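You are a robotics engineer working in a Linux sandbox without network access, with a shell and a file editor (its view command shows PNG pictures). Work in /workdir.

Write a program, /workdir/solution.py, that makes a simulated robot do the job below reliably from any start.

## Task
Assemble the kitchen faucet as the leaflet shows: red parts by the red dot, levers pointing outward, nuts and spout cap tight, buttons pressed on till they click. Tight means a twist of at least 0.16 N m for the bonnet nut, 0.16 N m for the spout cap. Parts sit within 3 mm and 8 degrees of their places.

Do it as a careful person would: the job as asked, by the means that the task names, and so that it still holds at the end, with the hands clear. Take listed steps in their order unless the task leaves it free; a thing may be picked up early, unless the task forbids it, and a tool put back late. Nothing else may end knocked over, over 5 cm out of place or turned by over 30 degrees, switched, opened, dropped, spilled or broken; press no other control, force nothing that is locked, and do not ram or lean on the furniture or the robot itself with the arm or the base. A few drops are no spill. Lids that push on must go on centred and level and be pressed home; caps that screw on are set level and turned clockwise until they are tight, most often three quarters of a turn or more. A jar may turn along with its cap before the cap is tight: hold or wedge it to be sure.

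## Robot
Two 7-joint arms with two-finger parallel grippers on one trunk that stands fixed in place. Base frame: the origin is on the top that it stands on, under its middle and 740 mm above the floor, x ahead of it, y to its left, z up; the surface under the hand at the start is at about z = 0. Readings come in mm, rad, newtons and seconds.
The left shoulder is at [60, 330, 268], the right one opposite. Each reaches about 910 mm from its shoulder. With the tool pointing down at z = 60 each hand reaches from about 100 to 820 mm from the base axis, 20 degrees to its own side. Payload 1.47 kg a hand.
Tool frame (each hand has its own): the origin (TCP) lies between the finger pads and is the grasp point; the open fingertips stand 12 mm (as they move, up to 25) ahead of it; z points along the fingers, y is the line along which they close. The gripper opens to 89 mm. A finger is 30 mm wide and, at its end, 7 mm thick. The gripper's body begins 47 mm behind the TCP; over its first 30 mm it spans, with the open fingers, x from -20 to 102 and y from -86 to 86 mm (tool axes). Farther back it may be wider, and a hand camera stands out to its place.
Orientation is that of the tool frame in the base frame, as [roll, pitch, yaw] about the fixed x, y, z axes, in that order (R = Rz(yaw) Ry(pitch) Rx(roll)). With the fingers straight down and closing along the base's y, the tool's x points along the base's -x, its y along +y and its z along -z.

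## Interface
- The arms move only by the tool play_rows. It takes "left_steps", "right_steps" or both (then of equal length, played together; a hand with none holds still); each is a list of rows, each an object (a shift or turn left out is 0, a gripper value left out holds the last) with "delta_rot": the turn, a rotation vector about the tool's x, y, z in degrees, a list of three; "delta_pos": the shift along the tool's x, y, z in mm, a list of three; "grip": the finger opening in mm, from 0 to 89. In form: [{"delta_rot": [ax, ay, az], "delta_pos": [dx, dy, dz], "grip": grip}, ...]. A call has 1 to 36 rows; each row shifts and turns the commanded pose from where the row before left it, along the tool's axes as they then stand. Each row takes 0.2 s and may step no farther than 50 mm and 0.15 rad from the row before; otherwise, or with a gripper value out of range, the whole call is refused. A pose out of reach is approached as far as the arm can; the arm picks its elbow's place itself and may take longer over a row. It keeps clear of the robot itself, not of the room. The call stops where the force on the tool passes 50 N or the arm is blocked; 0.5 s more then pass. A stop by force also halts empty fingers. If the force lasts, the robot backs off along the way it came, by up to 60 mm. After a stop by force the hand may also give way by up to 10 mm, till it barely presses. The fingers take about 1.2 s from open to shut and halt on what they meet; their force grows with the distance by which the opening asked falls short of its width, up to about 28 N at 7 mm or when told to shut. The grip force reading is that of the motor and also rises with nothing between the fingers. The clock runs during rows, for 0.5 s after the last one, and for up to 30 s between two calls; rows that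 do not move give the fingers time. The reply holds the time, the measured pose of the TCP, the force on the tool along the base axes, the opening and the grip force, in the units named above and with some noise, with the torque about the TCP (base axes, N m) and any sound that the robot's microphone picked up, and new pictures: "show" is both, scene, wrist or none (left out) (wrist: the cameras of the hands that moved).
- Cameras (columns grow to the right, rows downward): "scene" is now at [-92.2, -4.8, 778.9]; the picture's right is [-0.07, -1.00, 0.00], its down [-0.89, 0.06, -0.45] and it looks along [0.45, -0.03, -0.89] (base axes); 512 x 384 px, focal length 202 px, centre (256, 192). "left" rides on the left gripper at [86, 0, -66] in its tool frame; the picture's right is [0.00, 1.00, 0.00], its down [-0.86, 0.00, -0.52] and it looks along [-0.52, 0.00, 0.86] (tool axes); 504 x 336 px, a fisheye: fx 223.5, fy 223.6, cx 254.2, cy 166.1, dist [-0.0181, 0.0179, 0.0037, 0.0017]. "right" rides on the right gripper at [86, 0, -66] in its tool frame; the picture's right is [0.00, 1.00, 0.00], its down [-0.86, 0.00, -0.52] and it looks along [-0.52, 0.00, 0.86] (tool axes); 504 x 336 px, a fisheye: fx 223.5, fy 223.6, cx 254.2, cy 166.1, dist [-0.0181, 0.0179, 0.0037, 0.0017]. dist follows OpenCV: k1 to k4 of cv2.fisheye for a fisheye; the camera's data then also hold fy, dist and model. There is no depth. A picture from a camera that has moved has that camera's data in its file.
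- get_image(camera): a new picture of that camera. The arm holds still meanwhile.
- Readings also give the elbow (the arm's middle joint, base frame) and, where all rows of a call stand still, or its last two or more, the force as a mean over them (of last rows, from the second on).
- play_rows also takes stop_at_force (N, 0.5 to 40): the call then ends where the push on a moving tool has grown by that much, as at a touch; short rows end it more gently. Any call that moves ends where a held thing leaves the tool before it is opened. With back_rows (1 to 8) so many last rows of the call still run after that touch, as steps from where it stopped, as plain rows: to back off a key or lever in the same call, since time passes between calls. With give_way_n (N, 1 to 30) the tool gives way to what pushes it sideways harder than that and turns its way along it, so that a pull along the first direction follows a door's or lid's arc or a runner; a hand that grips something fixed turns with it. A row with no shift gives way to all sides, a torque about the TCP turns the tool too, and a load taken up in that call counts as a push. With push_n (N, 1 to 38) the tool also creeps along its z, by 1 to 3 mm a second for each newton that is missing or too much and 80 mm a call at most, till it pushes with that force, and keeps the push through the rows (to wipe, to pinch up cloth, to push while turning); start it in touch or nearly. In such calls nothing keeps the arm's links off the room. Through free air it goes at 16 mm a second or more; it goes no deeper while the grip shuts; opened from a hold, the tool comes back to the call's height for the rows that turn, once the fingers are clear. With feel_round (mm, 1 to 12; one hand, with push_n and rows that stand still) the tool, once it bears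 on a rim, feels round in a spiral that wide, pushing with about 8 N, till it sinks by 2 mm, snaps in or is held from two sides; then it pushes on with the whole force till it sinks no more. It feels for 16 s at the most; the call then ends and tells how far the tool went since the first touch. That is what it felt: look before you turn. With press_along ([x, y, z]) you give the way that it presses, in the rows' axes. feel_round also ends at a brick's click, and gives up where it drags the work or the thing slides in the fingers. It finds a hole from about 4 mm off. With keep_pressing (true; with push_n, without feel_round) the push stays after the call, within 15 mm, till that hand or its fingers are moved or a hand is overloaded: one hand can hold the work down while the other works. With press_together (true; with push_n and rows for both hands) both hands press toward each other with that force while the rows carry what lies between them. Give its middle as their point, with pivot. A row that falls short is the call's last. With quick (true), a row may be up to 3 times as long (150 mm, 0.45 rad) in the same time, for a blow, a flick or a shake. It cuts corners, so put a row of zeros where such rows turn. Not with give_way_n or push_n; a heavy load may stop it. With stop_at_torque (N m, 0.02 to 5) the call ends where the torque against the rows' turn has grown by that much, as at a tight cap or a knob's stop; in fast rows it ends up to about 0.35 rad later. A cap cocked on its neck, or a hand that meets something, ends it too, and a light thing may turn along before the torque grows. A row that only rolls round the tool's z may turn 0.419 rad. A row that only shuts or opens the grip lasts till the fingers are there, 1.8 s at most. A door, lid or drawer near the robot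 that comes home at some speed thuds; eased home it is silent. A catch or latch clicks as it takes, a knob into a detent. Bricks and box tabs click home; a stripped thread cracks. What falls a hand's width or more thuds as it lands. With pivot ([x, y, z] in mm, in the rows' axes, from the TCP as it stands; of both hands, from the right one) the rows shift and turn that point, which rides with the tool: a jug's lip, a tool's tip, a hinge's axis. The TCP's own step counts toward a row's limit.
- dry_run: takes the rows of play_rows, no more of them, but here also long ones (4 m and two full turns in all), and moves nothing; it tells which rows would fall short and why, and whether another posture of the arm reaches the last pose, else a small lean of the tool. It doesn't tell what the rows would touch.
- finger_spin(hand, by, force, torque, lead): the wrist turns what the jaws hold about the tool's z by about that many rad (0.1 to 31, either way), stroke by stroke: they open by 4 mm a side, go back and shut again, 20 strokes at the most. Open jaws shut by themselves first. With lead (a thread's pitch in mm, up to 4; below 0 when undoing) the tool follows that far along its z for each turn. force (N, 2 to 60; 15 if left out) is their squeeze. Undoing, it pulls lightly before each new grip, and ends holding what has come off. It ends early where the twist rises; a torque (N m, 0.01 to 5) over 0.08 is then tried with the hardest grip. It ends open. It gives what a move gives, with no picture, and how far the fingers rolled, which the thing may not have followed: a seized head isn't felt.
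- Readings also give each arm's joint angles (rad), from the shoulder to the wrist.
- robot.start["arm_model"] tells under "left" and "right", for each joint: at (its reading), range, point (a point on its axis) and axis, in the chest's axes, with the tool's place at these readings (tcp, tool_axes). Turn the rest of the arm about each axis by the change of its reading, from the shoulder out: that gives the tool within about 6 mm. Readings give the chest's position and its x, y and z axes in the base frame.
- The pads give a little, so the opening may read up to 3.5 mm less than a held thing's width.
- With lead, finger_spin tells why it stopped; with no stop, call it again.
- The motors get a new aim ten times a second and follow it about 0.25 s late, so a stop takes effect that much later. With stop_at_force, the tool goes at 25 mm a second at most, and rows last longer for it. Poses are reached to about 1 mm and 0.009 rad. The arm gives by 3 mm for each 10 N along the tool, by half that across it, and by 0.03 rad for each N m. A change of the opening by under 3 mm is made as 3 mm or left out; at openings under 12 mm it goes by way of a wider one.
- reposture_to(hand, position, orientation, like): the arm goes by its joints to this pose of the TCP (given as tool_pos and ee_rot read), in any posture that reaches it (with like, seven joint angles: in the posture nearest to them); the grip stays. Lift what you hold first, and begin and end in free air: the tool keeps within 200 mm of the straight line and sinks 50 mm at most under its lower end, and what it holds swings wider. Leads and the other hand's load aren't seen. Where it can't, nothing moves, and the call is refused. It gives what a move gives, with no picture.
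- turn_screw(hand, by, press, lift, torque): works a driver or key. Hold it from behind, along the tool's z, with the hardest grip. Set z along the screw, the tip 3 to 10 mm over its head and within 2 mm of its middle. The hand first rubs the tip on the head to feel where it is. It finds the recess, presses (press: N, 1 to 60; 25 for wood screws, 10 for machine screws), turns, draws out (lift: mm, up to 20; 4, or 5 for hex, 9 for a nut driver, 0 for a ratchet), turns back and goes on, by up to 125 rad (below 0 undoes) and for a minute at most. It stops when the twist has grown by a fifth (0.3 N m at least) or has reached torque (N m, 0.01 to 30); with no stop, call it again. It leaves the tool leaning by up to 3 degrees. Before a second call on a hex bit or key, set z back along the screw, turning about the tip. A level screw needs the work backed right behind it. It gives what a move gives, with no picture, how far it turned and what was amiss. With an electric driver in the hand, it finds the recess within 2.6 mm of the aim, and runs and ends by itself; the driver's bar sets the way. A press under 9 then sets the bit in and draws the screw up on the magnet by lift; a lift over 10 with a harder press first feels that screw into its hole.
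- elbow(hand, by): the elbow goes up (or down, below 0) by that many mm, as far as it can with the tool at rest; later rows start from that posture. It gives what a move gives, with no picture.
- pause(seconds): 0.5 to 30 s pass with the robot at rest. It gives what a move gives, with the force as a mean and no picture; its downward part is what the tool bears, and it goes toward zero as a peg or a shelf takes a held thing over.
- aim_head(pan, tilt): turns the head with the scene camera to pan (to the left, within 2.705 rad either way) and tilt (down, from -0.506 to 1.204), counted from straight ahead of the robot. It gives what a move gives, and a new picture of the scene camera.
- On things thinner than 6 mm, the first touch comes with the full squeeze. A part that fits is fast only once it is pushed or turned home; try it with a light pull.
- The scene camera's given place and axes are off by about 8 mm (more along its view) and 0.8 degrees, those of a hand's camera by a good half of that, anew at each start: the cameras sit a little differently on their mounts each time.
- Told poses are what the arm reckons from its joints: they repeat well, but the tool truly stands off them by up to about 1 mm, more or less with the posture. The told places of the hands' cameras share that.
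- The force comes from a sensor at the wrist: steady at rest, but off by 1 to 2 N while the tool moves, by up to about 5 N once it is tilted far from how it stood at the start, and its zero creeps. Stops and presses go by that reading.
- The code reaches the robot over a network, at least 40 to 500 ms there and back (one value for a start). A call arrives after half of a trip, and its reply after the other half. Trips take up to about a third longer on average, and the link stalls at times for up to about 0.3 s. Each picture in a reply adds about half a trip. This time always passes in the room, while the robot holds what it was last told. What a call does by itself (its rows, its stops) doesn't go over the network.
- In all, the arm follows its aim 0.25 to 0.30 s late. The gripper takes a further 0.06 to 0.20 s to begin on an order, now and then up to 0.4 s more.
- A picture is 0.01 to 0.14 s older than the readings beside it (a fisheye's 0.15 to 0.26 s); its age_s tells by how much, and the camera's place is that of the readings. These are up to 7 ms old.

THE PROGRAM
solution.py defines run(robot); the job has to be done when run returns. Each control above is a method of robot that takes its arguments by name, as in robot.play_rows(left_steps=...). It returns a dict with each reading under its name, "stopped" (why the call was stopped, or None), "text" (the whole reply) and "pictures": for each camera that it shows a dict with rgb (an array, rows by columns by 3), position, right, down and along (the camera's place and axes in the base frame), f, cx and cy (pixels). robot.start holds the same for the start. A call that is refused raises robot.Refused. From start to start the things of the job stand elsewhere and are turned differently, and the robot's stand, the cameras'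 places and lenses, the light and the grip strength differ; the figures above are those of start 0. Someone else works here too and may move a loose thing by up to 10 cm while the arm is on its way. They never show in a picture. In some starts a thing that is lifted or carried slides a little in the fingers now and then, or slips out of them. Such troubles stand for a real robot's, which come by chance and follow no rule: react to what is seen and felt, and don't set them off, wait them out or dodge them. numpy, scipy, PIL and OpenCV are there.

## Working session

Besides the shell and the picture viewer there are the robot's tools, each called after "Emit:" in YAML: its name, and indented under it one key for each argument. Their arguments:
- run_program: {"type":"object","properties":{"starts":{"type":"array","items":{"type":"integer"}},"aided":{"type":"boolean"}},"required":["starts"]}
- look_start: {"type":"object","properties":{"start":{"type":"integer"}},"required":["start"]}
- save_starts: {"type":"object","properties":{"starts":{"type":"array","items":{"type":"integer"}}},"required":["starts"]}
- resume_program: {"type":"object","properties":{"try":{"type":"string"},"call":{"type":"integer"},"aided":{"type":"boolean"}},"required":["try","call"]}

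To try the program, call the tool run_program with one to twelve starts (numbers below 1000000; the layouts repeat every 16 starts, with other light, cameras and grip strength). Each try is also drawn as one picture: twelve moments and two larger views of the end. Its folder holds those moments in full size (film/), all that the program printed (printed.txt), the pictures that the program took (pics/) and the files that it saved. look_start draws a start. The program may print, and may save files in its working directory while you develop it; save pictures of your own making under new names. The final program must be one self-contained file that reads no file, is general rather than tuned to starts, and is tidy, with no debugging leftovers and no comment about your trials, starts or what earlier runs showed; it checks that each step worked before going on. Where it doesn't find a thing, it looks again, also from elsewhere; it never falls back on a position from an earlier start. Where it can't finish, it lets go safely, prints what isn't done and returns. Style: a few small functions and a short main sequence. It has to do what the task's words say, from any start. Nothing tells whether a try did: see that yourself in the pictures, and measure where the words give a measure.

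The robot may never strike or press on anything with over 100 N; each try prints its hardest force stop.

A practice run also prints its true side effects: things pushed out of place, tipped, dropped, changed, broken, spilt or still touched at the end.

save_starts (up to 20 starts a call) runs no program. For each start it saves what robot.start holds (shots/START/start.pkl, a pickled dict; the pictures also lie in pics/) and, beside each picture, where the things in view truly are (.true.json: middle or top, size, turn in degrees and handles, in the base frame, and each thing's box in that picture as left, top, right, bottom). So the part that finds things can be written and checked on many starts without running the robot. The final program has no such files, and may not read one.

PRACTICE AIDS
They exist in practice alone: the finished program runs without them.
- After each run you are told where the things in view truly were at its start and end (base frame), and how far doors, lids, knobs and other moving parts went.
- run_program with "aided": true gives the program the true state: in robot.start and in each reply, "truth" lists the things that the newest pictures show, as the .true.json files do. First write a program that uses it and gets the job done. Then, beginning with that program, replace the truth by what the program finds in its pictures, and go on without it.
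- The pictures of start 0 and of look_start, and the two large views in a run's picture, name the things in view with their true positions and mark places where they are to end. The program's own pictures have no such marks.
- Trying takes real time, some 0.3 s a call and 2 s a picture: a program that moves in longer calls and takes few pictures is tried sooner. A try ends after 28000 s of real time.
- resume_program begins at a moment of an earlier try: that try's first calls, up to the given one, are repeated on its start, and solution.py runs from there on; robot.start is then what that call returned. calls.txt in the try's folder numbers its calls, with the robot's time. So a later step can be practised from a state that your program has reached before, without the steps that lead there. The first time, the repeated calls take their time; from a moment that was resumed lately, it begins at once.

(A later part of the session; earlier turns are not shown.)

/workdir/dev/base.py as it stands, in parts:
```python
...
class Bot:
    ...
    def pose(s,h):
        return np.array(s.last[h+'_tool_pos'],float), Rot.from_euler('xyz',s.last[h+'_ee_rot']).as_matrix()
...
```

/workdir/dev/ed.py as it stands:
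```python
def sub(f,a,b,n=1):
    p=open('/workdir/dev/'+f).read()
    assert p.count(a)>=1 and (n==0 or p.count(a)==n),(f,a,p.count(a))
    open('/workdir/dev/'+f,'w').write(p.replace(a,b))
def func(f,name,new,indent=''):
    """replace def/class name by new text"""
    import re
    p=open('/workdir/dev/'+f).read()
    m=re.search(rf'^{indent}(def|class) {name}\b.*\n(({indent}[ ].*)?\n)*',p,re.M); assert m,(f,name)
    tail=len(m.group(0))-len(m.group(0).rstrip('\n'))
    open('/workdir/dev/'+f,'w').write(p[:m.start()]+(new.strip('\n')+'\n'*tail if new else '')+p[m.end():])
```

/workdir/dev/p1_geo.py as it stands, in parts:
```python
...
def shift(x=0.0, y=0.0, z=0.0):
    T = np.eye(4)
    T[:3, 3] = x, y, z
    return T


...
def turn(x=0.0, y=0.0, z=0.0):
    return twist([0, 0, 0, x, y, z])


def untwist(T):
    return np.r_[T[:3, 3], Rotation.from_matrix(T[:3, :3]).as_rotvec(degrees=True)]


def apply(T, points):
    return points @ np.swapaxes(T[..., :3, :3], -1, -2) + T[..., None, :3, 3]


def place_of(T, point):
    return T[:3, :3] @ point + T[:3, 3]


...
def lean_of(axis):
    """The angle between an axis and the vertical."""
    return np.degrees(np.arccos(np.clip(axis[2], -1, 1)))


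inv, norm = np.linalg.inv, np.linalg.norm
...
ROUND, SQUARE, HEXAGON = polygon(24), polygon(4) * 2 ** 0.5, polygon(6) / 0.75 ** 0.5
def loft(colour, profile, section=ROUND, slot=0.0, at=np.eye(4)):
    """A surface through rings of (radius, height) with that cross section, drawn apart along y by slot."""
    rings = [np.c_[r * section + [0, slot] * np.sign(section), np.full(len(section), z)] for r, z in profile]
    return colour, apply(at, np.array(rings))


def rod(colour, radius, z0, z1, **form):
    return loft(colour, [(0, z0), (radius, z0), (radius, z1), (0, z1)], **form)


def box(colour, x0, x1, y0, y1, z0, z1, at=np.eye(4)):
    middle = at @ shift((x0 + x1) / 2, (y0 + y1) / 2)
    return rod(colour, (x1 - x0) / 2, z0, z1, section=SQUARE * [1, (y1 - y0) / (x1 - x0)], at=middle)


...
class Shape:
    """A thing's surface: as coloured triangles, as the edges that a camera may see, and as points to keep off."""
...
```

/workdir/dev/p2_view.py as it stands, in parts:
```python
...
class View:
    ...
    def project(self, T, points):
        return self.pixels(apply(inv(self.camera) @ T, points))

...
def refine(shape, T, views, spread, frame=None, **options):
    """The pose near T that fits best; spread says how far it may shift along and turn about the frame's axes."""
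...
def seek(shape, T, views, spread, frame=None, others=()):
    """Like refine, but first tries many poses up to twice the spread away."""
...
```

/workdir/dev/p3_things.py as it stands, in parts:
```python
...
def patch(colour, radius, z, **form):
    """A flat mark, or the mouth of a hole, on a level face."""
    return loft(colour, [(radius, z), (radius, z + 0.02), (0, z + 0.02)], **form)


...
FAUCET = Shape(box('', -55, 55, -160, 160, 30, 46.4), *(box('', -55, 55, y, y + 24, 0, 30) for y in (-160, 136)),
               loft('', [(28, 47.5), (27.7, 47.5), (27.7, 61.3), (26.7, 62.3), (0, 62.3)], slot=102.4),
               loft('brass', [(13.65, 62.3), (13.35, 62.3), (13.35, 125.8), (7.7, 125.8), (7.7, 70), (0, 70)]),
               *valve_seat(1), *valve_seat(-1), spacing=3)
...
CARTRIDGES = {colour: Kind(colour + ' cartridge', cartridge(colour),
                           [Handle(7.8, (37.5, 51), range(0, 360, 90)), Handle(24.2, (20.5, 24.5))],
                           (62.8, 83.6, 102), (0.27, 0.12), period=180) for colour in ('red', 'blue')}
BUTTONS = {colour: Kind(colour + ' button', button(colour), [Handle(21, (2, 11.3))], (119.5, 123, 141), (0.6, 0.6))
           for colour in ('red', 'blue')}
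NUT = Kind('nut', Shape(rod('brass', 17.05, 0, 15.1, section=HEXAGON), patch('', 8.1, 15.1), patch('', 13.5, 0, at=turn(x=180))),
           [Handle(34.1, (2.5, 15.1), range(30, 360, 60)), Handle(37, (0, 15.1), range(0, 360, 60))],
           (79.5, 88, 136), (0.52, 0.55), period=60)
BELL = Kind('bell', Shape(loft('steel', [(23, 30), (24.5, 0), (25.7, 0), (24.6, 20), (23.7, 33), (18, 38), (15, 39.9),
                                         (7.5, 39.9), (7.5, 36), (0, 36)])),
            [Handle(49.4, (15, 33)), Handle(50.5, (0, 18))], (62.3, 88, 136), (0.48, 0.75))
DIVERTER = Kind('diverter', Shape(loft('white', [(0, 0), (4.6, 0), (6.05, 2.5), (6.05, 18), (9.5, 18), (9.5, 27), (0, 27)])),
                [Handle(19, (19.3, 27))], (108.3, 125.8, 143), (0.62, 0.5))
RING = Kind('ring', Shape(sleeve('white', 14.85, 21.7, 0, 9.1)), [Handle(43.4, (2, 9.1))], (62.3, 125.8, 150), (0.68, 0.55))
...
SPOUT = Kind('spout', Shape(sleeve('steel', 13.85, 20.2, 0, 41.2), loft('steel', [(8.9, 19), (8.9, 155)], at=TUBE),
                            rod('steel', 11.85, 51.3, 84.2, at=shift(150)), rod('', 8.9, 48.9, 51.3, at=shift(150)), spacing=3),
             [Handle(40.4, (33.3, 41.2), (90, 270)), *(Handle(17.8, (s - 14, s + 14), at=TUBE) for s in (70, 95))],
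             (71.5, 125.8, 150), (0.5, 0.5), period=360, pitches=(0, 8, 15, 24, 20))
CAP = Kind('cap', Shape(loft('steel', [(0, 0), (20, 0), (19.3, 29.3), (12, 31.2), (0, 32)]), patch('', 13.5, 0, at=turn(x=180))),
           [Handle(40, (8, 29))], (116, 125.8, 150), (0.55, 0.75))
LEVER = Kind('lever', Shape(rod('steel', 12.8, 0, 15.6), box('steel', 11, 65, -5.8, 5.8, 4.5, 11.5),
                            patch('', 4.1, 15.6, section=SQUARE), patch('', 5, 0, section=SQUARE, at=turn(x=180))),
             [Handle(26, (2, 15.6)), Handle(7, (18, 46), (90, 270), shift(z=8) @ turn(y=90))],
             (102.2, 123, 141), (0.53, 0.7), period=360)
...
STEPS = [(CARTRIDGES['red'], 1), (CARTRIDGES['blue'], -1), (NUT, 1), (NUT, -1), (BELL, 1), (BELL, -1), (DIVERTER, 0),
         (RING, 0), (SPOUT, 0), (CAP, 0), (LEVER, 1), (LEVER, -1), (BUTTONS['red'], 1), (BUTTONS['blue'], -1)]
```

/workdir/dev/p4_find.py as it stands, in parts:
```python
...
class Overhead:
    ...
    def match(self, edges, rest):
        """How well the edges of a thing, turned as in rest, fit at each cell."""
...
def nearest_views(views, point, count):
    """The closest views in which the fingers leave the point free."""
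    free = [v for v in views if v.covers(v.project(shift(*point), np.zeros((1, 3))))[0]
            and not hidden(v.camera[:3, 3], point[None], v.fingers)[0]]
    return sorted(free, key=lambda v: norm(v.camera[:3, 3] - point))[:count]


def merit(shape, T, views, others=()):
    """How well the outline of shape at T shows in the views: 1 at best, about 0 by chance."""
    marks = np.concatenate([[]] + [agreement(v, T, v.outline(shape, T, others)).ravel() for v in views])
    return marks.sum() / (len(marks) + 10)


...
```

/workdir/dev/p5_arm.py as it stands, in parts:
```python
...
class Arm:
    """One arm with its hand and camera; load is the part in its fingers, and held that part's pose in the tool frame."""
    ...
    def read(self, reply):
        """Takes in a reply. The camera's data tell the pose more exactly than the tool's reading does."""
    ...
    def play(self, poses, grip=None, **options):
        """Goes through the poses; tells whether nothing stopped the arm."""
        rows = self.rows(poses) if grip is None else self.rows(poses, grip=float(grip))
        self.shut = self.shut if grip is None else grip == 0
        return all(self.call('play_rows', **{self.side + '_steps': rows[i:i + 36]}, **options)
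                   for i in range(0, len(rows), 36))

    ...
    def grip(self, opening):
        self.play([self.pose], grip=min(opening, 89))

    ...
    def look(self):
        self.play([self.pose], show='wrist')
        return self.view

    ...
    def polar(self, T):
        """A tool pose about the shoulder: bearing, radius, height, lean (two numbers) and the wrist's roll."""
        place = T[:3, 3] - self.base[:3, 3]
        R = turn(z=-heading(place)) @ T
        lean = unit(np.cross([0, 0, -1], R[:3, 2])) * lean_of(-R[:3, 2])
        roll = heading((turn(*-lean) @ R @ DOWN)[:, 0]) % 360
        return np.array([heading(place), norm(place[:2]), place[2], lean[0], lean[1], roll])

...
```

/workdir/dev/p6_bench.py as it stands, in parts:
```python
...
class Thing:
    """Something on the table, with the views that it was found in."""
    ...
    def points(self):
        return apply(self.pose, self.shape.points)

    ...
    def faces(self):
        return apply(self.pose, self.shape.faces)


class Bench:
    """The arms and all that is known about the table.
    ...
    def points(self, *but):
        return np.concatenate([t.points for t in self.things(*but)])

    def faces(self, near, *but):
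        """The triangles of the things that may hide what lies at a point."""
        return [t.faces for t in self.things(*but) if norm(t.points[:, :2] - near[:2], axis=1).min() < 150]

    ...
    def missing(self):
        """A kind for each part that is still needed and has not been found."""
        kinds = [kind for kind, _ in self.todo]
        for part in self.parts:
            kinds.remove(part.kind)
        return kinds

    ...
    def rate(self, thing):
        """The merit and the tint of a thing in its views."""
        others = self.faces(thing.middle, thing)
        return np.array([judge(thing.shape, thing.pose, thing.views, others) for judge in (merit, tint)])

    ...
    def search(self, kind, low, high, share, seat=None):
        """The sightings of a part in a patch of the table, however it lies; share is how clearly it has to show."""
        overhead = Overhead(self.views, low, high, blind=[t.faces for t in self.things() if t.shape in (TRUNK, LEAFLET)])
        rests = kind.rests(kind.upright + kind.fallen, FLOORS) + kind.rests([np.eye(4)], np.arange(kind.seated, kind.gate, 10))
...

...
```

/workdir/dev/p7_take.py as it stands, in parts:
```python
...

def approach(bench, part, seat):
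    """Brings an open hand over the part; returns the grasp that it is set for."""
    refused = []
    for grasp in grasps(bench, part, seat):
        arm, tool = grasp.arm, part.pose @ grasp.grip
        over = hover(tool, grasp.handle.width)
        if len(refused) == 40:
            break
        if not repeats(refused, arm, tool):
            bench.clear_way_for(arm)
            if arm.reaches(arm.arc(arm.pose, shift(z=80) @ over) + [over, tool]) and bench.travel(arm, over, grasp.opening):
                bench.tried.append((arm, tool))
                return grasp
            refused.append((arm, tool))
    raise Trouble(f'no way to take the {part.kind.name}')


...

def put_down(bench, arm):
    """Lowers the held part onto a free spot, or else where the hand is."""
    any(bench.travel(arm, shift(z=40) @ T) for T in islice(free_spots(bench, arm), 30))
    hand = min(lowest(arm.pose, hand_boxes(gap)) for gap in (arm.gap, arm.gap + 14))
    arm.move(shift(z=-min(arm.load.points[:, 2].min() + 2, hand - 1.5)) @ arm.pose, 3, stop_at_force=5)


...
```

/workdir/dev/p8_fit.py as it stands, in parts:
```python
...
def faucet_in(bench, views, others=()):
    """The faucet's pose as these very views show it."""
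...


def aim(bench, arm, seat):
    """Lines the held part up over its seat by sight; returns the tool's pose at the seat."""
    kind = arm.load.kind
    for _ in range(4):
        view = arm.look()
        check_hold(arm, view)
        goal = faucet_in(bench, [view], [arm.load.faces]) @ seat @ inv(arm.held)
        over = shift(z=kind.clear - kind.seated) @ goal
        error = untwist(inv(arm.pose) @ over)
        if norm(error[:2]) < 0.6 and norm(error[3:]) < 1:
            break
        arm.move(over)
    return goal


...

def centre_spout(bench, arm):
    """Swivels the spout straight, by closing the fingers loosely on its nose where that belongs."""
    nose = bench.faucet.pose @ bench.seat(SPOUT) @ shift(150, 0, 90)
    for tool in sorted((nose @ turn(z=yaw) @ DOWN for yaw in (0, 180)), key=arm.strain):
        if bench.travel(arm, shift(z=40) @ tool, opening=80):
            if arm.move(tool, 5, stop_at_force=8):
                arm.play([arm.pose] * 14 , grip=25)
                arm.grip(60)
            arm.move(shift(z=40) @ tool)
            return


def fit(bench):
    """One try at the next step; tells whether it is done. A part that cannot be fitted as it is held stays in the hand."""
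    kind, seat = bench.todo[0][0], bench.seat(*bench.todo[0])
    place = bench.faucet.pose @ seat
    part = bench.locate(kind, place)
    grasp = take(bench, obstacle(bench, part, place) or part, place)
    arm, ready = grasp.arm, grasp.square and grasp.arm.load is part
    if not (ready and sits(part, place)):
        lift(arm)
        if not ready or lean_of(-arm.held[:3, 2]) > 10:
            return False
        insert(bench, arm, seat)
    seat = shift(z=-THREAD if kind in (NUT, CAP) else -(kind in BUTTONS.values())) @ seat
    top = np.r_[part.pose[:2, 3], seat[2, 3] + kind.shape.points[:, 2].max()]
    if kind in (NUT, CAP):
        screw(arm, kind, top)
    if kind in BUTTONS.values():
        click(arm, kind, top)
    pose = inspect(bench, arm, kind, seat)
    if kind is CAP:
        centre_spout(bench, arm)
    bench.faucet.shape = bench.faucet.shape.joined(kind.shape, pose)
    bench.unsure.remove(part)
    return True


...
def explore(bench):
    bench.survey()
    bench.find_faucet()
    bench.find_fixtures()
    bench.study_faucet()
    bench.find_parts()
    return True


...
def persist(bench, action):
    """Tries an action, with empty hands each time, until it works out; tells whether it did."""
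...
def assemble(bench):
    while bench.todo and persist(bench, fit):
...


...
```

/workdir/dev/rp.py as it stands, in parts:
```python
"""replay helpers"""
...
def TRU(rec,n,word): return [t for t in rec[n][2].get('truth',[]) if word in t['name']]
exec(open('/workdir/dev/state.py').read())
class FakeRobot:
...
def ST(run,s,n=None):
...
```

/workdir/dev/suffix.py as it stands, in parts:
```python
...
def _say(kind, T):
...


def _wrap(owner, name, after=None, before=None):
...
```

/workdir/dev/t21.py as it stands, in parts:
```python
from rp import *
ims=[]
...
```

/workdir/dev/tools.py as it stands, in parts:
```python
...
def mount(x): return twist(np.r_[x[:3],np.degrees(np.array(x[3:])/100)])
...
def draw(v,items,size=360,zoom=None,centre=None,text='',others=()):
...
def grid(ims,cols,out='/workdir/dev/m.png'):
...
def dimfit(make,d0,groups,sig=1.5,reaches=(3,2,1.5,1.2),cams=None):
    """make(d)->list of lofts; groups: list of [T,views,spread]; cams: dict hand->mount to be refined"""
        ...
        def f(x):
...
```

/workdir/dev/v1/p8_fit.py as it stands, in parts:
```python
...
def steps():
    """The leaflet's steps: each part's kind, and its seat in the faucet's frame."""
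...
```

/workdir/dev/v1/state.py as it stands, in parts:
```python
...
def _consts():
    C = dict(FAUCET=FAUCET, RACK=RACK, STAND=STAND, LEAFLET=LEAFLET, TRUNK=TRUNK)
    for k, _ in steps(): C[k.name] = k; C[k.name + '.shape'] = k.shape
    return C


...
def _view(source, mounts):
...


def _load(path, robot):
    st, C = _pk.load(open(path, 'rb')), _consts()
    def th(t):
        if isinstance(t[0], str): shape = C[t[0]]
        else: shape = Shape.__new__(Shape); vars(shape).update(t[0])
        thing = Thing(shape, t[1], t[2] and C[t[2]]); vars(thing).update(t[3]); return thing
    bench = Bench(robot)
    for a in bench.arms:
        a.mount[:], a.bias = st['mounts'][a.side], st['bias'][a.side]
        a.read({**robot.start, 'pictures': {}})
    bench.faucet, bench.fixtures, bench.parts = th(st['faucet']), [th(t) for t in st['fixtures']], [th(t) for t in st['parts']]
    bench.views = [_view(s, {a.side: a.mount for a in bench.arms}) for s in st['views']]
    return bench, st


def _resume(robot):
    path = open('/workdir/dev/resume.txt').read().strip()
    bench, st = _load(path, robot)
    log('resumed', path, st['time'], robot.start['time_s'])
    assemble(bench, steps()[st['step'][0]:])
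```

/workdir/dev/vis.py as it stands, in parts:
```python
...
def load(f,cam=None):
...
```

```bash
cd /workdir/dev; python3 - <<'E'
from ed import *
sub('p8_fit.py',"arm.play([arm.pose] * 14 , grip=25)","arm.grip(25)")
sub('state.py','for k, _ in steps():','for k, _ in STEPS:')
func('state.py','_dump','''
def _dump(bench):
    names = {id(v): k for k, v in _consts().items()}
    def th(t): return None if t is None else (names.get(id(t.shape)) or vars(t.shape), t.pose, t.kind and t.kind.name, {'views': [v.source for v in t.views]})
    st = dict(time=_TAP.last['time_s'], n=_TAP.n, step=[len(STEPS) - len(bench.todo)], mounts={a.side: a.mount for a in bench.arms}, bias={a.side: a.bias for a in bench.arms},
              faucet=th(bench.faucet), fixtures=[th(t) for t in bench.fixtures], parts=[th(t) for t in bench.parts], views=[v.source for v in bench.views],
              red=bench.red_side, unsure=[th(t) for t in bench.unsure if t not in bench.parts], doubt=[bench.parts.index(t) for t in bench.unsure if t in bench.parts])
    _pk.dump(st, open(f'state_{_TAP.n}.pkl', 'wb'))
''')
func('state.py','_load','''
def _load(path, robot):
    st, C = _pk.load(open(path, 'rb')), _consts()
    bench = Bench(robot); cache = {}
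    def view(s):
        if s not in cache: cache[s] = _view(s, {a.side: a.mount for a in bench.arms})
        return cache[s]
    def th(t):
        if isinstance(t[0], str): shape = C[t[0]]
        else: shape = Shape.__new__(Shape); vars(shape).update(t[0])
        return Thing(shape, t[1], t[2] and C[t[2]], [view(s) for s in t[3].get('views', [])])
    for a in bench.arms:
        a.mount[:], a.bias = st['mounts'][a.side], st['bias'][a.side]
        a.read({**robot.start, 'pictures': {}})
    bench.faucet, bench.fixtures, bench.parts = th(st['faucet']), [th(t) for t in st['fixtures']], [th(t) for t in st['parts']]
    bench.views = [view(s) for s in st['views']]
    bench.red_side, bench.todo = st.get('red', 1), list(STEPS[(st['step'] or [0])[0]:])
    bench.unsure = [th(t) for t in st.get('unsure', [])] + [bench.parts[i] for i in st.get('doubt', [])]
    return bench, st
''')
func('state.py','_resume','''
def _resume(robot):
    path = open('/workdir/dev/resume.txt').read().strip()
    bench, st = _load(path, robot)
    log('resumed', path, st['time'], robot.start['time_s'])
    exec(open('/workdir/dev/resumed.py').read(), globals(), dict(bench=bench))
''')
open('resumed.py','w').write("assemble(bench); persist(bench, withdraw); print('left', len(bench.todo))\n")
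E
cat > hooks.py <<'E'
def _parts(b): return ''.join('\n      ' + _say(p.kind, p.pose) for p in b.parts)
_wrap(Bench, 'find_faucet', lambda r, b: f'{untwist(b.faucet.pose)}')
_wrap(Bench, 'study_faucet', lambda r, b: f'{untwist(b.faucet.pose)} red {b.red_side} mounts {[untwist(a.mount) for a in b.arms]}')
_wrap(Bench, 'find_fixtures', lambda r, b: f'{[untwist(f.pose)[[0, 1, 5]] for f in b.fixtures]}')
_wrap(Bench, 'find_parts', lambda r, b: f'missing {[k.name for k in b.missing()]}' + _parts(b))
_wrap(Bench, 'search', lambda r, b, kind, lo, hi, share, seat=None: f'{kind.name} {lo} {hi} views {len(b.views)}' + ''.join(f'\n      {np.round(b.rate(t), 2).tolist()} ' + _say(kind, t.pose) for t in r[:4]))
_wrap(None, 'obstacle', lambda r, b, p, s: r and _say(r.kind, r.pose))
_wrap(None, 'approach', lambda r, b, p, s: f'{r.arm.side} square {r.square} handle {p.kind.handles.index(r.handle)} open {r.opening} polar {r.arm.polar(p.pose @ r.grip)} part in tool {inv(r.grip)[:3, 3]} lean {lean_of(-r.grip[:3, 2]):.0f}')
_wrap(None, 'sight', lambda r, b, arm, p: _say(p.kind, p.pose) + f' merit {merit(p.shape, p.pose, [arm.view], b.faces(p.middle, p)):.2f}')
_held = []
_wrap(None, 'check_hold', lambda r, arm, view: f'held {arm.held[:3, 3]} lean {lean_of(-arm.held[:3, 2]):.1f} moved {untwist(inv(_held.pop()) @ arm.held)} merit {merit(arm.load.shape, view.tool @ arm.held, [view]):.2f} ' + _say(arm.load.kind, view.tool @ arm.held), before=lambda arm, view: _held.append(arm.held))
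_wrap(None, 'aim', lambda r, b, arm, seat: f'goal {r[:3, 3]} part {place_of(r @ arm.held, np.zeros(3))}')
_wrap(None, 'lower', lambda r, arm, goal: f'{r} above goal {arm.pose[:3, 3] - goal[:3, 3]}')
_wrap(None, 'press', lambda r, arm, top, o, f: f'height {r:.1f}')
_wrap(None, 'put_down', lambda r, b, arm: f'{_say(arm.load.kind, arm.load.pose)} foot {arm.load.points[:, 2].min():.1f} polar {arm.polar(arm.pose)}')
def _insp(r, b, arm, kind, seat):
    F = faucet_in(b, [arm.view])
    return f'off seat {untwist(inv(seat) @ r)} merit {merit(kind.shape, F @ r, [arm.view], [apply(F, b.faucet.shape.faces)]):.2f} ' + _say(kind, b.faucet.pose @ r)
_wrap(None, 'inspect', _insp)
def _spout(b, arm, tag):
    arm.look(); log('   ', tag, [(t['name'], t['centre'], t['yaw'], t['tilt']) for t in _TAP.last.get('truth', []) if 'spout' in t['name']])
_wrap(None, 'centre_spout', lambda r, b, arm: _spout(b, arm, 'after'), before=lambda b, arm: _spout(b, arm, 'before'))
_wrap(None, 'fit', before=lambda b: (log('======== FIT', b.todo[0][0].name, 'after call', _TAP.n), _dump(b)))
_look = Arm.look
def _tagged_look(arm, *a, **k):
    v = _look(arm, *a, **k); v.source = (_os.getcwd(), _TAP.n); return v
Arm.look = _tagged_look
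_print = print
def print(*a):
    log('!!' if not str(a[0]).startswith('fitted') else '>>', *a)
    if not str(a[0]).startswith('fitted'): _print(f'#{_TAP.n}', *a)
E
cat > exper.py <<'E'
def _startno(): return int(_os.getcwd().split('start')[-1])


def _experiment():
    return None
E
cat > t23.py <<'E'
"""local search on the recorded drops"""
from rp import *
NAME={'spout cap':CAP,'swivel spout':SPOUT,'cold button':BUTTONS['blue'],'hot button':BUTTONS['red'],'lever handle':LEVER,'bonnet nut':NUT,'bell cover':BELL,'hot cartridge':CARTRIDGES['red'],'cold cartridge':CARTRIDGES['blue'],'spray diverter':DIVERTER,'bearing ring':RING}
def cases(s):
    b=ST(22,s); b.faucet.shape=FAUCET; b.parts=[]
    near=pickle.load(open(b.folder+'/near.pkl','rb'))
    return b,[(t,[_view(g,b.M) for g in got]) for t,got in near if got]
from rp import _view
if __name__=='__main__':
  for s in map(int,sys.argv[1:]):
    b,C=cases(s); out=[]
    for t,views in C:
        kind=NAME[t['name']]; b.views=views; c=np.array(t['centre']); t0=time.time()
        F=b.search(kind,c[:2]-160,c[:2]+160,0.5)
        twins=[np.array(u['centre']) for u,_ in C if u['name']==t['name']]
        own=[f for f in F if norm(f.middle-c)<(45 if kind is SPOUT else 15)]; false=[f for f in F if all(norm(f.middle-w)>(45 if kind is SPOUT else 15) for w in twins)]
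        d=lambda f:f'[{b.rate(f)[0]:.2f} {b.rate(f)[1]:.2f} lean {lean_of(f.pose[:3,2]):.0f} d {norm(f.middle-c):.1f}]'
        print(s,t['name'],t['tilt'],f'{time.time()-t0:.0f}s',kind.least,' '.join(map(d,own[:5])),'FALSE',' '.join(map(d,false[:2])),flush=True)
        out.append((t,own[0].pose if own else None))
    pickle.dump(out,open(f'fallen{s}.pkl','wb'))
E
sed -i 's/^from rp import _view//; s/^from rp import \*/from rp import *\nfrom rp import _view/' t23.py
(OMP_NUM_THREADS=1 python3 t23.py 1600 > o1.txt 2>&1 &); OMP_NUM_THREADS=1 python3 t23.py 1607; sleep 5; cat o1.txt
```

```text
1607 hot button 85 3s (0.6, 0.6) [0.63 0.93 lean 44 d 1.7] [0.31 0.65 lean 0 d 4.8] FALSE 
1607 swivel spout 90 14s (0.5, 0.5) [0.34 1.00 lean 83 d 9.7] [0.33 0.95 lean 93 d 32.8] [0.27 0.99 lean 100 d 34.3] [0.27 1.00 lean 97 d 19.9] [0.27 0.97 lean 89 d 37.6] FALSE [0.31 0.98 lean 89 d 68.2]
1607 lever handle 175 7s (0.53, 0.7) [0.69 1.00 lean 0 d 1.0] [0.73 1.00 lean 178 d 2.2] [0.62 1.00 lean 25 d 4.2] [0.50 1.00 lean 38 d 6.0] [0.42 0.99 lean 99 d 4.9] FALSE [0.41 0.97 lean 178 d 102.3] [0.38 1.00 lean 84 d 93.7]
1607 spout cap 90 3s (0.55, 0.75) [0.45 1.00 lean 100 d 2.2] [0.43 1.00 lean 92 d 2.0] FALSE [0.62 1.00 lean 91 d 105.5] [0.41 0.64 lean 100 d 112.6]
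1607 cold cartridge 74 4s (0.27, 0.12) [0.55 0.74 lean 76 d 0.9] [0.54 0.73 lean 74 d 0.7] [0.29 0.36 lean 50 d 10.4] FALSE 
1607 cold button 0 3s (0.6, 0.6) [0.86 1.00 lean 0 d 1.0] [0.67 1.00 lean 180 d 1.4] [0.59 1.00 lean 46 d 3.2] [0.44 1.00 lean 79 d 3.1] [0.33 0.98 lean 106 d 6.2] FALSE [0.41 0.50 lean 46 d 105.5] [0.33 0.50 lean 90 d 117.8]
1607 lever handle 0 7s (0.53, 0.7) [0.77 1.00 lean 0 d 0.9] [0.77 1.00 lean 180 d 1.4] [0.60 1.00 lean 27 d 2.5] [0.48 1.00 lean 35 d 2.0] [0.35 0.99 lean 100 d 2.3] FALSE [0.38 1.00 lean 0 d 51.6] [0.38 1.00 lean 0 d 38.5]
1607 spray diverter 180 3s (0.62, 0.5) [0.80 0.68 lean 180 d 0.9] FALSE [0.56 0.88 lean 45 d 124.5] [0.31 0.54 lean 45 d 117.6]
1607 bonnet nut 0 3s (0.52, 0.55) [0.82 1.00 lean 0 d 0.7] [0.54 1.00 lean 180 d 0.8] [0.32 0.91 lean 43 d 11.9] FALSE 
1607 bell cover 0 4s (0.48, 0.75) [0.65 1.00 lean 0 d 1.3] [0.29 1.00 lean 41 d 12.8] [0.29 1.00 lean 178 d 5.1] FALSE [0.36 0.97 lean 89 d 116.3] [0.29 1.00 lean 51 d 18.6]
1607 bonnet nut 180 3s (0.52, 0.55) [0.77 0.90 lean 179 d 1.3] [0.59 0.95 lean 0 d 1.4] [0.37 0.84 lean 50 d 10.1] FALSE 
1607 bearing ring 0 3s (0.68, 0.55) [0.90 0.74 lean 0 d 0.9] [0.90 0.75 lean 179 d 0.8] FALSE 
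1607 hot cartridge 74 5s (0.27, 0.12) [0.53 0.84 lean 76 d 1.3] [0.49 0.83 lean 74 d 1.3] [0.30 0.64 lean 94 d 2.5] [0.25 0.46 lean 49 d 11.0] FALSE 
1600 spout cap 90 3s (0.55, 0.75)  FALSE [0.32 0.51 lean 85 d 69.5] [0.32 0.41 lean 84 d 69.2]
1600 swivel spout 90 14s (0.5, 0.5) [0.46 1.00 lean 90 d 3.0] [0.41 1.00 lean 89 d 14.4] [0.39 1.00 lean 98 d 5.7] [0.26 0.99 lean 21 d 9.5] FALSE 
1600 cold button 180 3s (0.6, 0.6) [0.82 1.00 lean 0 d 0.7] [0.87 1.00 lean 180 d 0.9] [0.70 1.00 lean 36 d 4.7] FALSE 
1600 lever handle 0 7s (0.53, 0.7) [0.74 1.00 lean 0 d 0.9] [0.72 1.00 lean 179 d 1.3] [0.52 1.00 lean 35 d 2.3] [0.49 1.00 lean 36 d 4.0] [0.38 1.00 lean 105 d 2.3] FALSE [0.48 1.00 lean 77 d 119.8] [0.44 1.00 lean 103 d 116.7]
1600 hot button 85 3s (0.6, 0.6) [0.63 0.99 lean 96 d 2.6] [0.63 0.99 lean 82 d 1.0] [0.55 0.80 lean 0 d 3.9] [0.58 0.95 lean 93 d 2.1] [0.50 0.86 lean 176 d 3.8] FALSE 
1600 lever handle 90 7s (0.53, 0.7) [0.48 1.00 lean 81 d 1.9] [0.48 1.00 lean 91 d 0.5] [0.43 1.00 lean 0 d 3.4] [0.47 1.00 lean 169 d 1.1] [0.46 1.00 lean 88 d 3.1] FALSE [0.33 0.98 lean 91 d 119.7] [0.32 0.97 lean 89 d 119.6]
1600 bonnet nut 0 3s (0.52, 0.55) [0.81 1.00 lean 0 d 0.4] [0.53 1.00 lean 179 d 0.5] [0.31 0.87 lean 40 d 11.0] FALSE [0.51 0.95 lean 47 d 170.0]
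1600 bell cover 92 5s (0.48, 0.75) [0.62 0.96 lean 90 d 1.0] [0.36 0.96 lean 174 d 5.2] [0.32 0.96 lean 49 d 9.2] [0.28 0.95 lean 104 d 15.0] FALSE [0.42 0.98 lean 99 d 122.5] [0.41 1.00 lean 85 d 84.1]
1600 bonnet nut 0 3s (0.52, 0.55) [0.82 1.00 lean 0 d 0.6] [0.54 1.00 lean 179 d 0.5] [0.36 0.93 lean 43 d 8.9] FALSE [0.34 0.79 lean 46 d 171.5] [0.32 0.54 lean 78 d 174.4]
1600 hot cartridge 82 4s (0.27, 0.12) [0.41 0.80 lean 80 d 0.5] [0.41 0.80 lean 83 d 0.9] [0.22 0.76 lean 104 d 4.4] FALSE 
1600 spray diverter 78 3s (0.62, 0.5) [0.61 0.78 lean 78 d 1.1] [0.36 0.66 lean 46 d 5.3] FALSE [0.53 0.33 lean 46 d 187.9] [0.48 0.35 lean 89 d 127.2]
1600 bell cover 0 4s (0.48, 0.75) [0.58 1.00 lean 0 d 0.4] [0.31 1.00 lean 78 d 10.5] [0.30 1.00 lean 177 d 5.1] [0.27 1.00 lean 106 d 3.8] [0.27 1.00 lean 46 d 10.4] FALSE [0.66 1.00 lean 102 d 146.3] [0.51 1.00 lean 102 d 126.8]
1600 bearing ring 0 3s (0.68, 0.55) [0.92 0.75 lean 0 d 0.9] [0.93 0.77 lean 180 d 0.8] FALSE [0.34 0.50 lean 44 d 15.8]
```

```bash
cd /workdir/dev; cat > t24.py <<'E'
from t23 import *
ims=[]
for s,names in ((1600,(0,1,4,5)),(1607,(0,1,3))):
    b,C=cases(s); out=pickle.load(open(f'fallen{s}.pkl','rb'))
    for i in names:
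        t,views=C[i]; T=out[i][1]; kind=NAME[t['name']]
        for v in views[:3]:
            c=v.project(np.eye(4),np.array([t['centre']]))[0]; z={SPOUT:1.1,LEVER:2.6}.get(kind,3.5)
            ims.append(draw(v,[],size=200,zoom=z,centre=c,text=f'{s} {t["name"]}'))
            ims.append(draw(v,[] if T is None else [(kind.shape,T)],size=200,zoom=z,centre=c))
grid(ims,6)
E
python3 t24.py
```

```text
(no output)
```

View /workdir/dev/m.png

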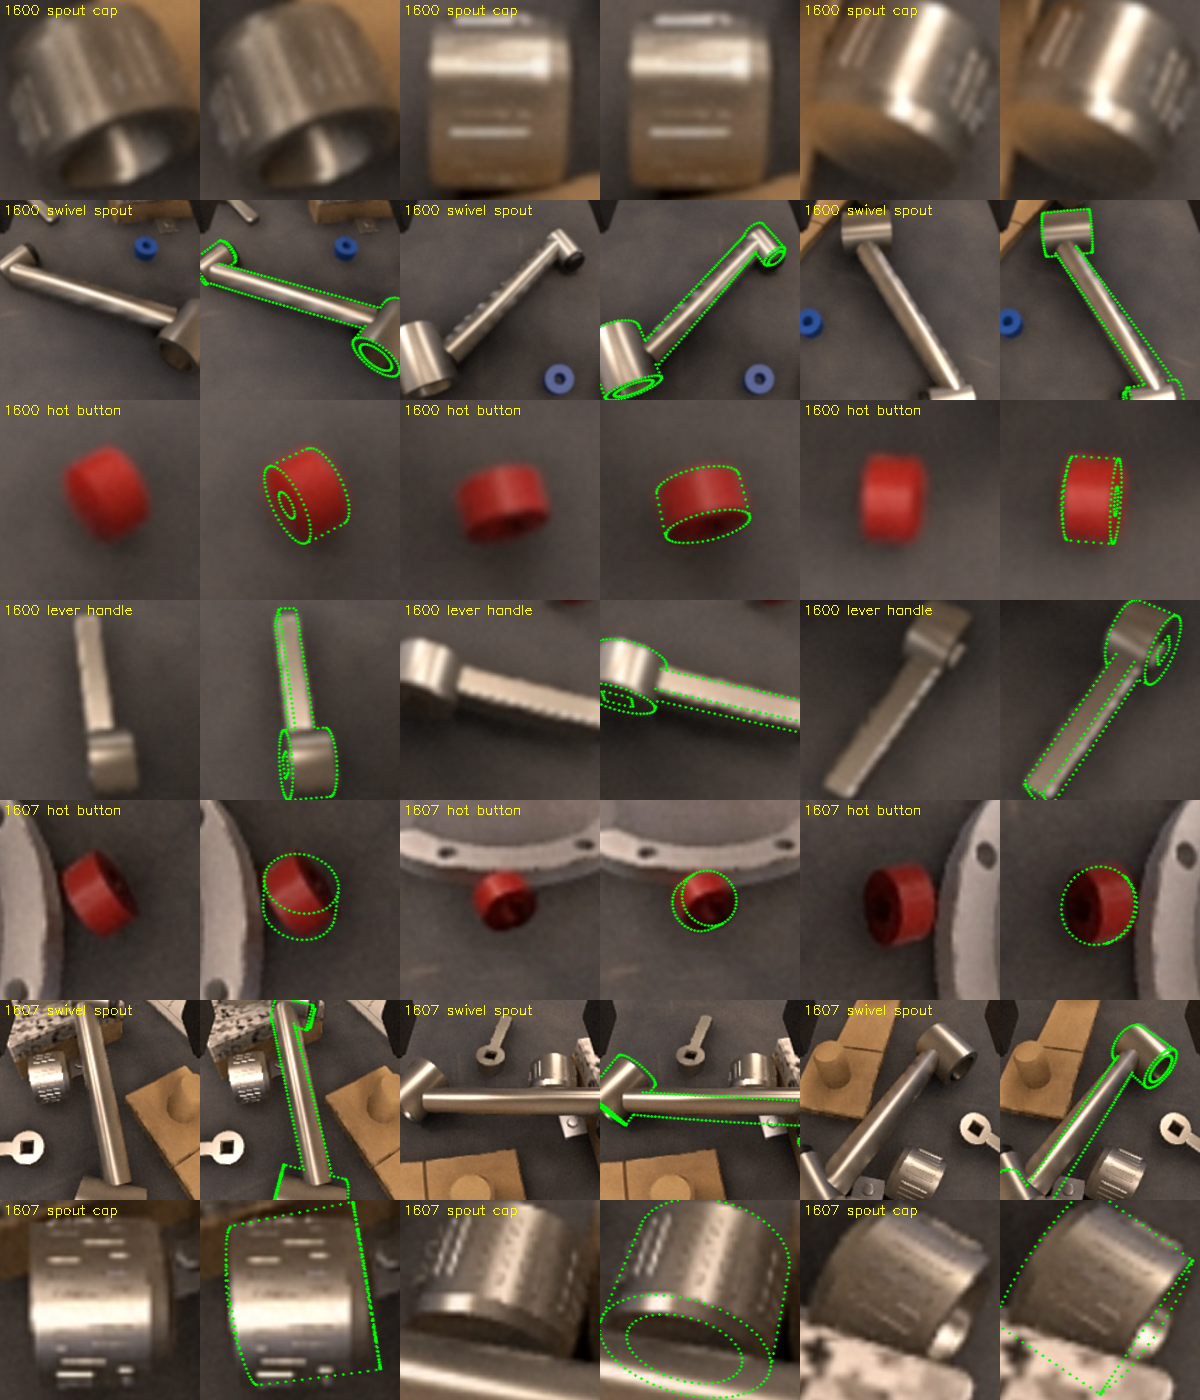

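```bash
cd /workdir/dev; cat > t25.py <<'E'
from t23 import *
ims=[]
for s,names in ((1600,(0,4,5)),(1607,(2,))):
    b,C=cases(s); out=pickle.load(open(f'fallen{s}.pkl','rb'))
    for i in names:
        t,views=C[i]; T=out[i][1]; kind=NAME[t['name']]
        for v in views[:3]:
            c=v.project(np.eye(4),np.array([t['centre']]))[0]; z={CAP:4.5,LEVER:3.6}.get(kind,8)
            im=draw(v,[],size=(400,330),zoom=z,centre=c,text=f'{s} {t["name"]} {t["tilt"]}')
            ims.append(np.uint8(255*(im/255)**0.7))
grid(ims,3)
E
python3 t25.py
```

```text
(no output)
```

View /workdir/dev/m.png

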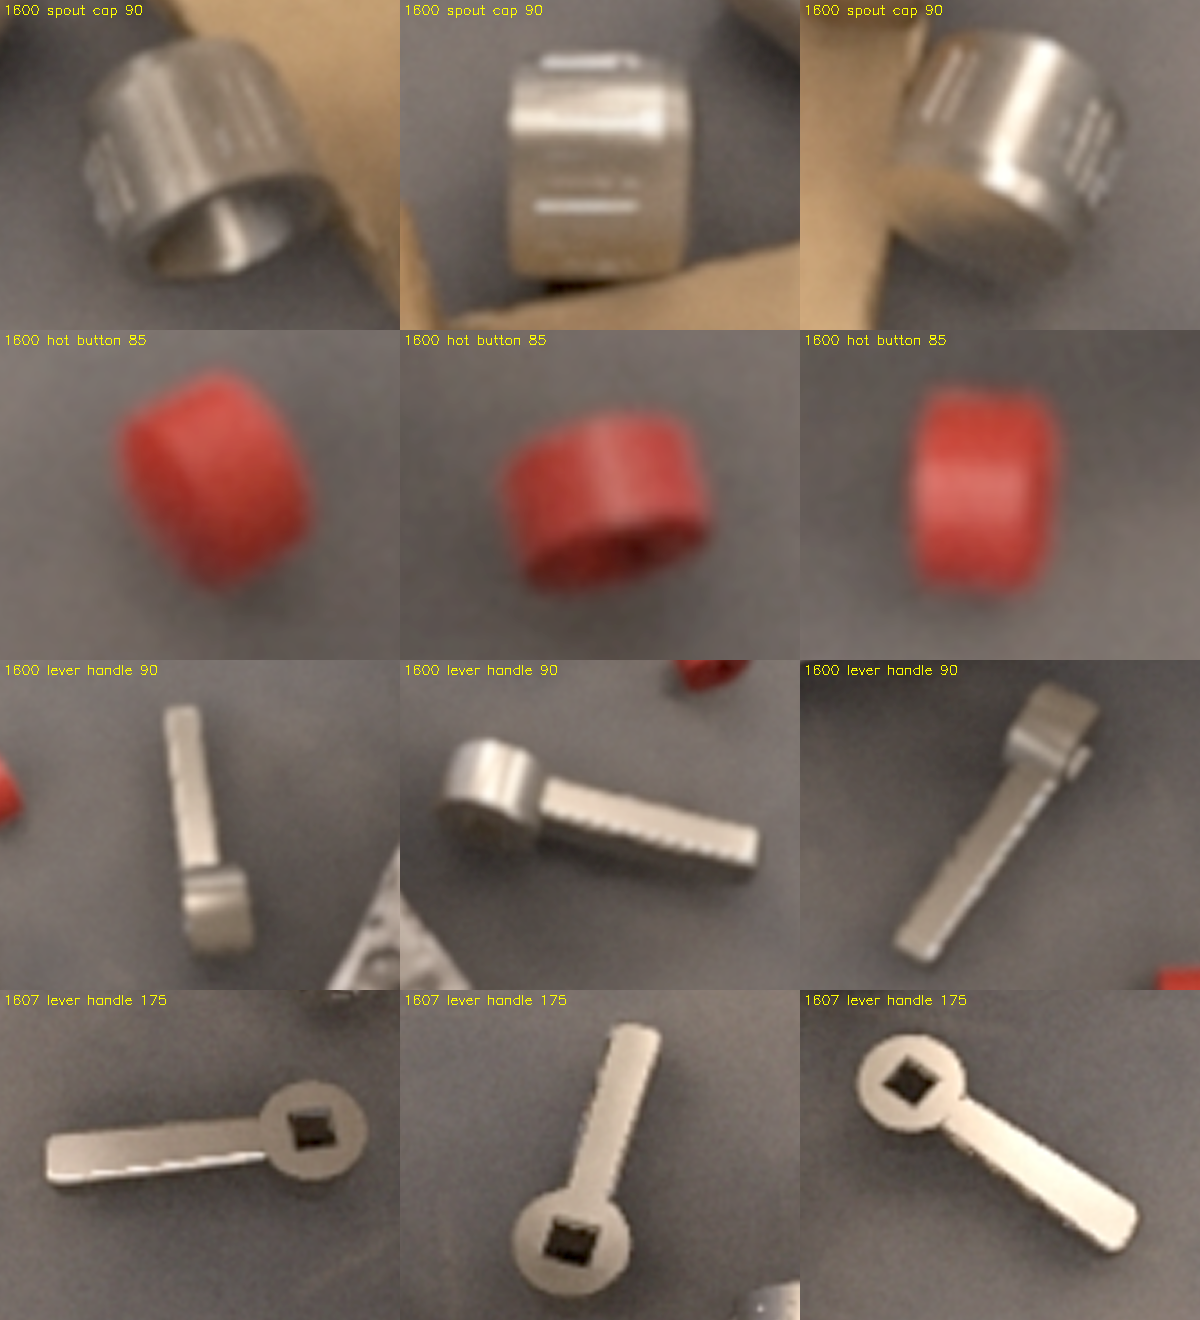

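```bash
cd /workdir/dev; cat > t26.py <<'E'
from t23 import *
D={s:(cases(s)[1],pickle.load(open(f'fallen{s}.pkl','rb'))) for s in (1600,1607)}
def G(s,i,flip=None,kind=None):
    T=D[s][1][i][1]
    if flip is not None: T=T@shift(*kind.shape.middle)@flip@shift(*-kind.shape.middle)
    return [T,D[s][0][i][1]]
def lever(d): return [rod('steel',d['r'],0,d['h']),box('steel',11,d['L'],-d['w'],d['w'],d['z0'],d['z1']),patch('',d['a'],d['h'],section=SQUARE),patch('',d['b'],0,section=SQUARE,at=turn(x=180))]
d0=dict(r=12.8,h=15.6,L=65,w=5.8,z0=0.5,z1=9,a=4.1,b=4.8)
S=Shape(*lever(d0))
side=max((G(1600,5),G(1600,5,turn(x=180),LEVER)),key=lambda g:merit(S,g.__setitem__(0,seek(S,g[0],g[1],[2,2,1,3,3,3])) or g[0],g[1]))
fl=G(1607,2,turn(x=180),LEVER); fl[0]=seek(S,fl[0],fl[1],[1,1,2,3,3,2])
groups=[G(1600,3)+[[1,1,0,0,0,1]],G(1607,6)+[[1,1,0,0,0,1]],side+[[1,1,1,2,2,2]],fl+[[1,1,1,2,2,2]]]
S=dimfit(lever,d0,groups)
ims=[]
for T,V,_ in groups:
    print(round(merit(S,T,V),2),lean_of(T[:3,2]).round(),apply(T,S.points)[:,2].min().round(1))
for T,V,_ in groups[1:]: ims+=[draw(v,[(S,T)],size=(400,240)) for v in V]
def cap(d): return [loft('steel',[(d['i'],12),(d['i'],0),(d['r'],0),(d['r'],d['h']),(d['t'],d['H']),(0,d['H'])])]
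d0=dict(i=13.8,r=19.6,h=28.5,t=16.5,H=31.5); S=Shape(*cap(d0)); groups=[]
for s,i in (1600,0),(1607,3):
    t,V=D[s][0][i]
    c=[seek(S,shift(*t['centre'])@turn(z=y)@turn(x=90)@shift(z=-16),V,[1.5,1.5,1,0,0,6]) for y in range(0,360,20)]
    groups.append([max(c,key=lambda T:merit(S,T,V)),V,[1,1,1,1,1,2]]); print(np.round([merit(S,T,V) for T in c],2))
for run,s in (21,0),(21,3),(22,4):
    b=ST(run,s,0) if 0 else None
    b=ST(run,s,200); p=[p for p in b.parts if p.kind is CAP][0]
    import re
    L=open(b.folder+'/log.txt').read().split('\n'); k=[i for i,l in enumerate(L) if '= sight' in l and 'cap at' in l][0]; n=int(re.match(r'#(\d+)',L[k-1]).group(1))
    groups.append([p.pose,[b.V(n)]+nearest_views(b.views,p.middle,3),[1,1,0,0,0,0]])
print([round(merit(CAP.shape,refine(CAP.shape,T,V,sp),V),2) for T,V,sp in groups])
S=dimfit(cap,d0,groups)
print([round(merit(S,T,V),2) for T,V,_ in groups])
ims+=[draw(v,[(S,groups[0][0])],size=(400,240)) for v in groups[0][1]]+[draw(g[1][0],[(S,g[0])],size=(400,240)) for g in groups[2:]]
def but(d): return [loft('red',[(0,0),(d['r'],0),(d['r'],d['h']),(d['t'],d['H']),(0,d['H'])]),patch('',d['i'],0,at=turn(x=180))]
d0=dict(r=10.5,h=10.5,t=8,H=12.5,i=3.6); S=Shape(*but(d0)); groups=[G(1607,5)+[[1,1,0,0,0,0]],G(1600,2,turn(x=180),BUTTONS['red'])+[[1,1,1,0,0,0]]]
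for s,i in (1600,4),(1607,0):
    t,V=D[s][0][i]
    c=[seek(S,shift(*t['centre'])@turn(z=y)@turn(x=85)@shift(z=-6),V,[1.5,1.5,1,0,0,6]) for y in range(0,360,20)]
    groups.append([max(c,key=lambda T:merit(S,T,V)),V,[1,1,1,1,1,2]]); print(np.round([merit(S,T,V) for T in c],2))
S=dimfit(but,d0,groups)
print([round(merit(S,T,V),2) for T,V,_ in groups])
ims+=[draw(v,[(S,groups[2][0])],size=(400,240)) for v in groups[2][1]]
grid(ims,3)
E
python3 t26.py
```

```text
{'r': 12.93, 'h': 15.23, 'L': 64.61, 'w': 6.01, 'z0': 0.17, 'z1': 9.9, 'a': 4.01, 'b': 5.13}
0.71 0.0 -0.0
0.77 0.0 -0.0
0.55 90.0 -0.4
0.7 174.0 -0.0Traceback (most recent call last):
  File "/workdir/dev/t26.py", line 17, in <module>
    for T,V,_ in groups[1:]: ims+=[draw(v,[(S,T)],size=(400,240)) for v in V]
                                   ~~~~^^^^^^^^^^^^^^^^^^^^^^^^^^
  File "/workdir/dev/tools.py", line 13, in draw
    if zoom is None: zoom=min(8,size/(np.ptp(allp,axis=0).max()+16)) if len(allp) else 1
                          ~~~^^^^^^^^^^^^^^^^^^^^^^^^^^^^^^^^^^^^^^^
ValueError: The truth value of an array with more than one element is ambiguous. Use a.any() or a.all()
```

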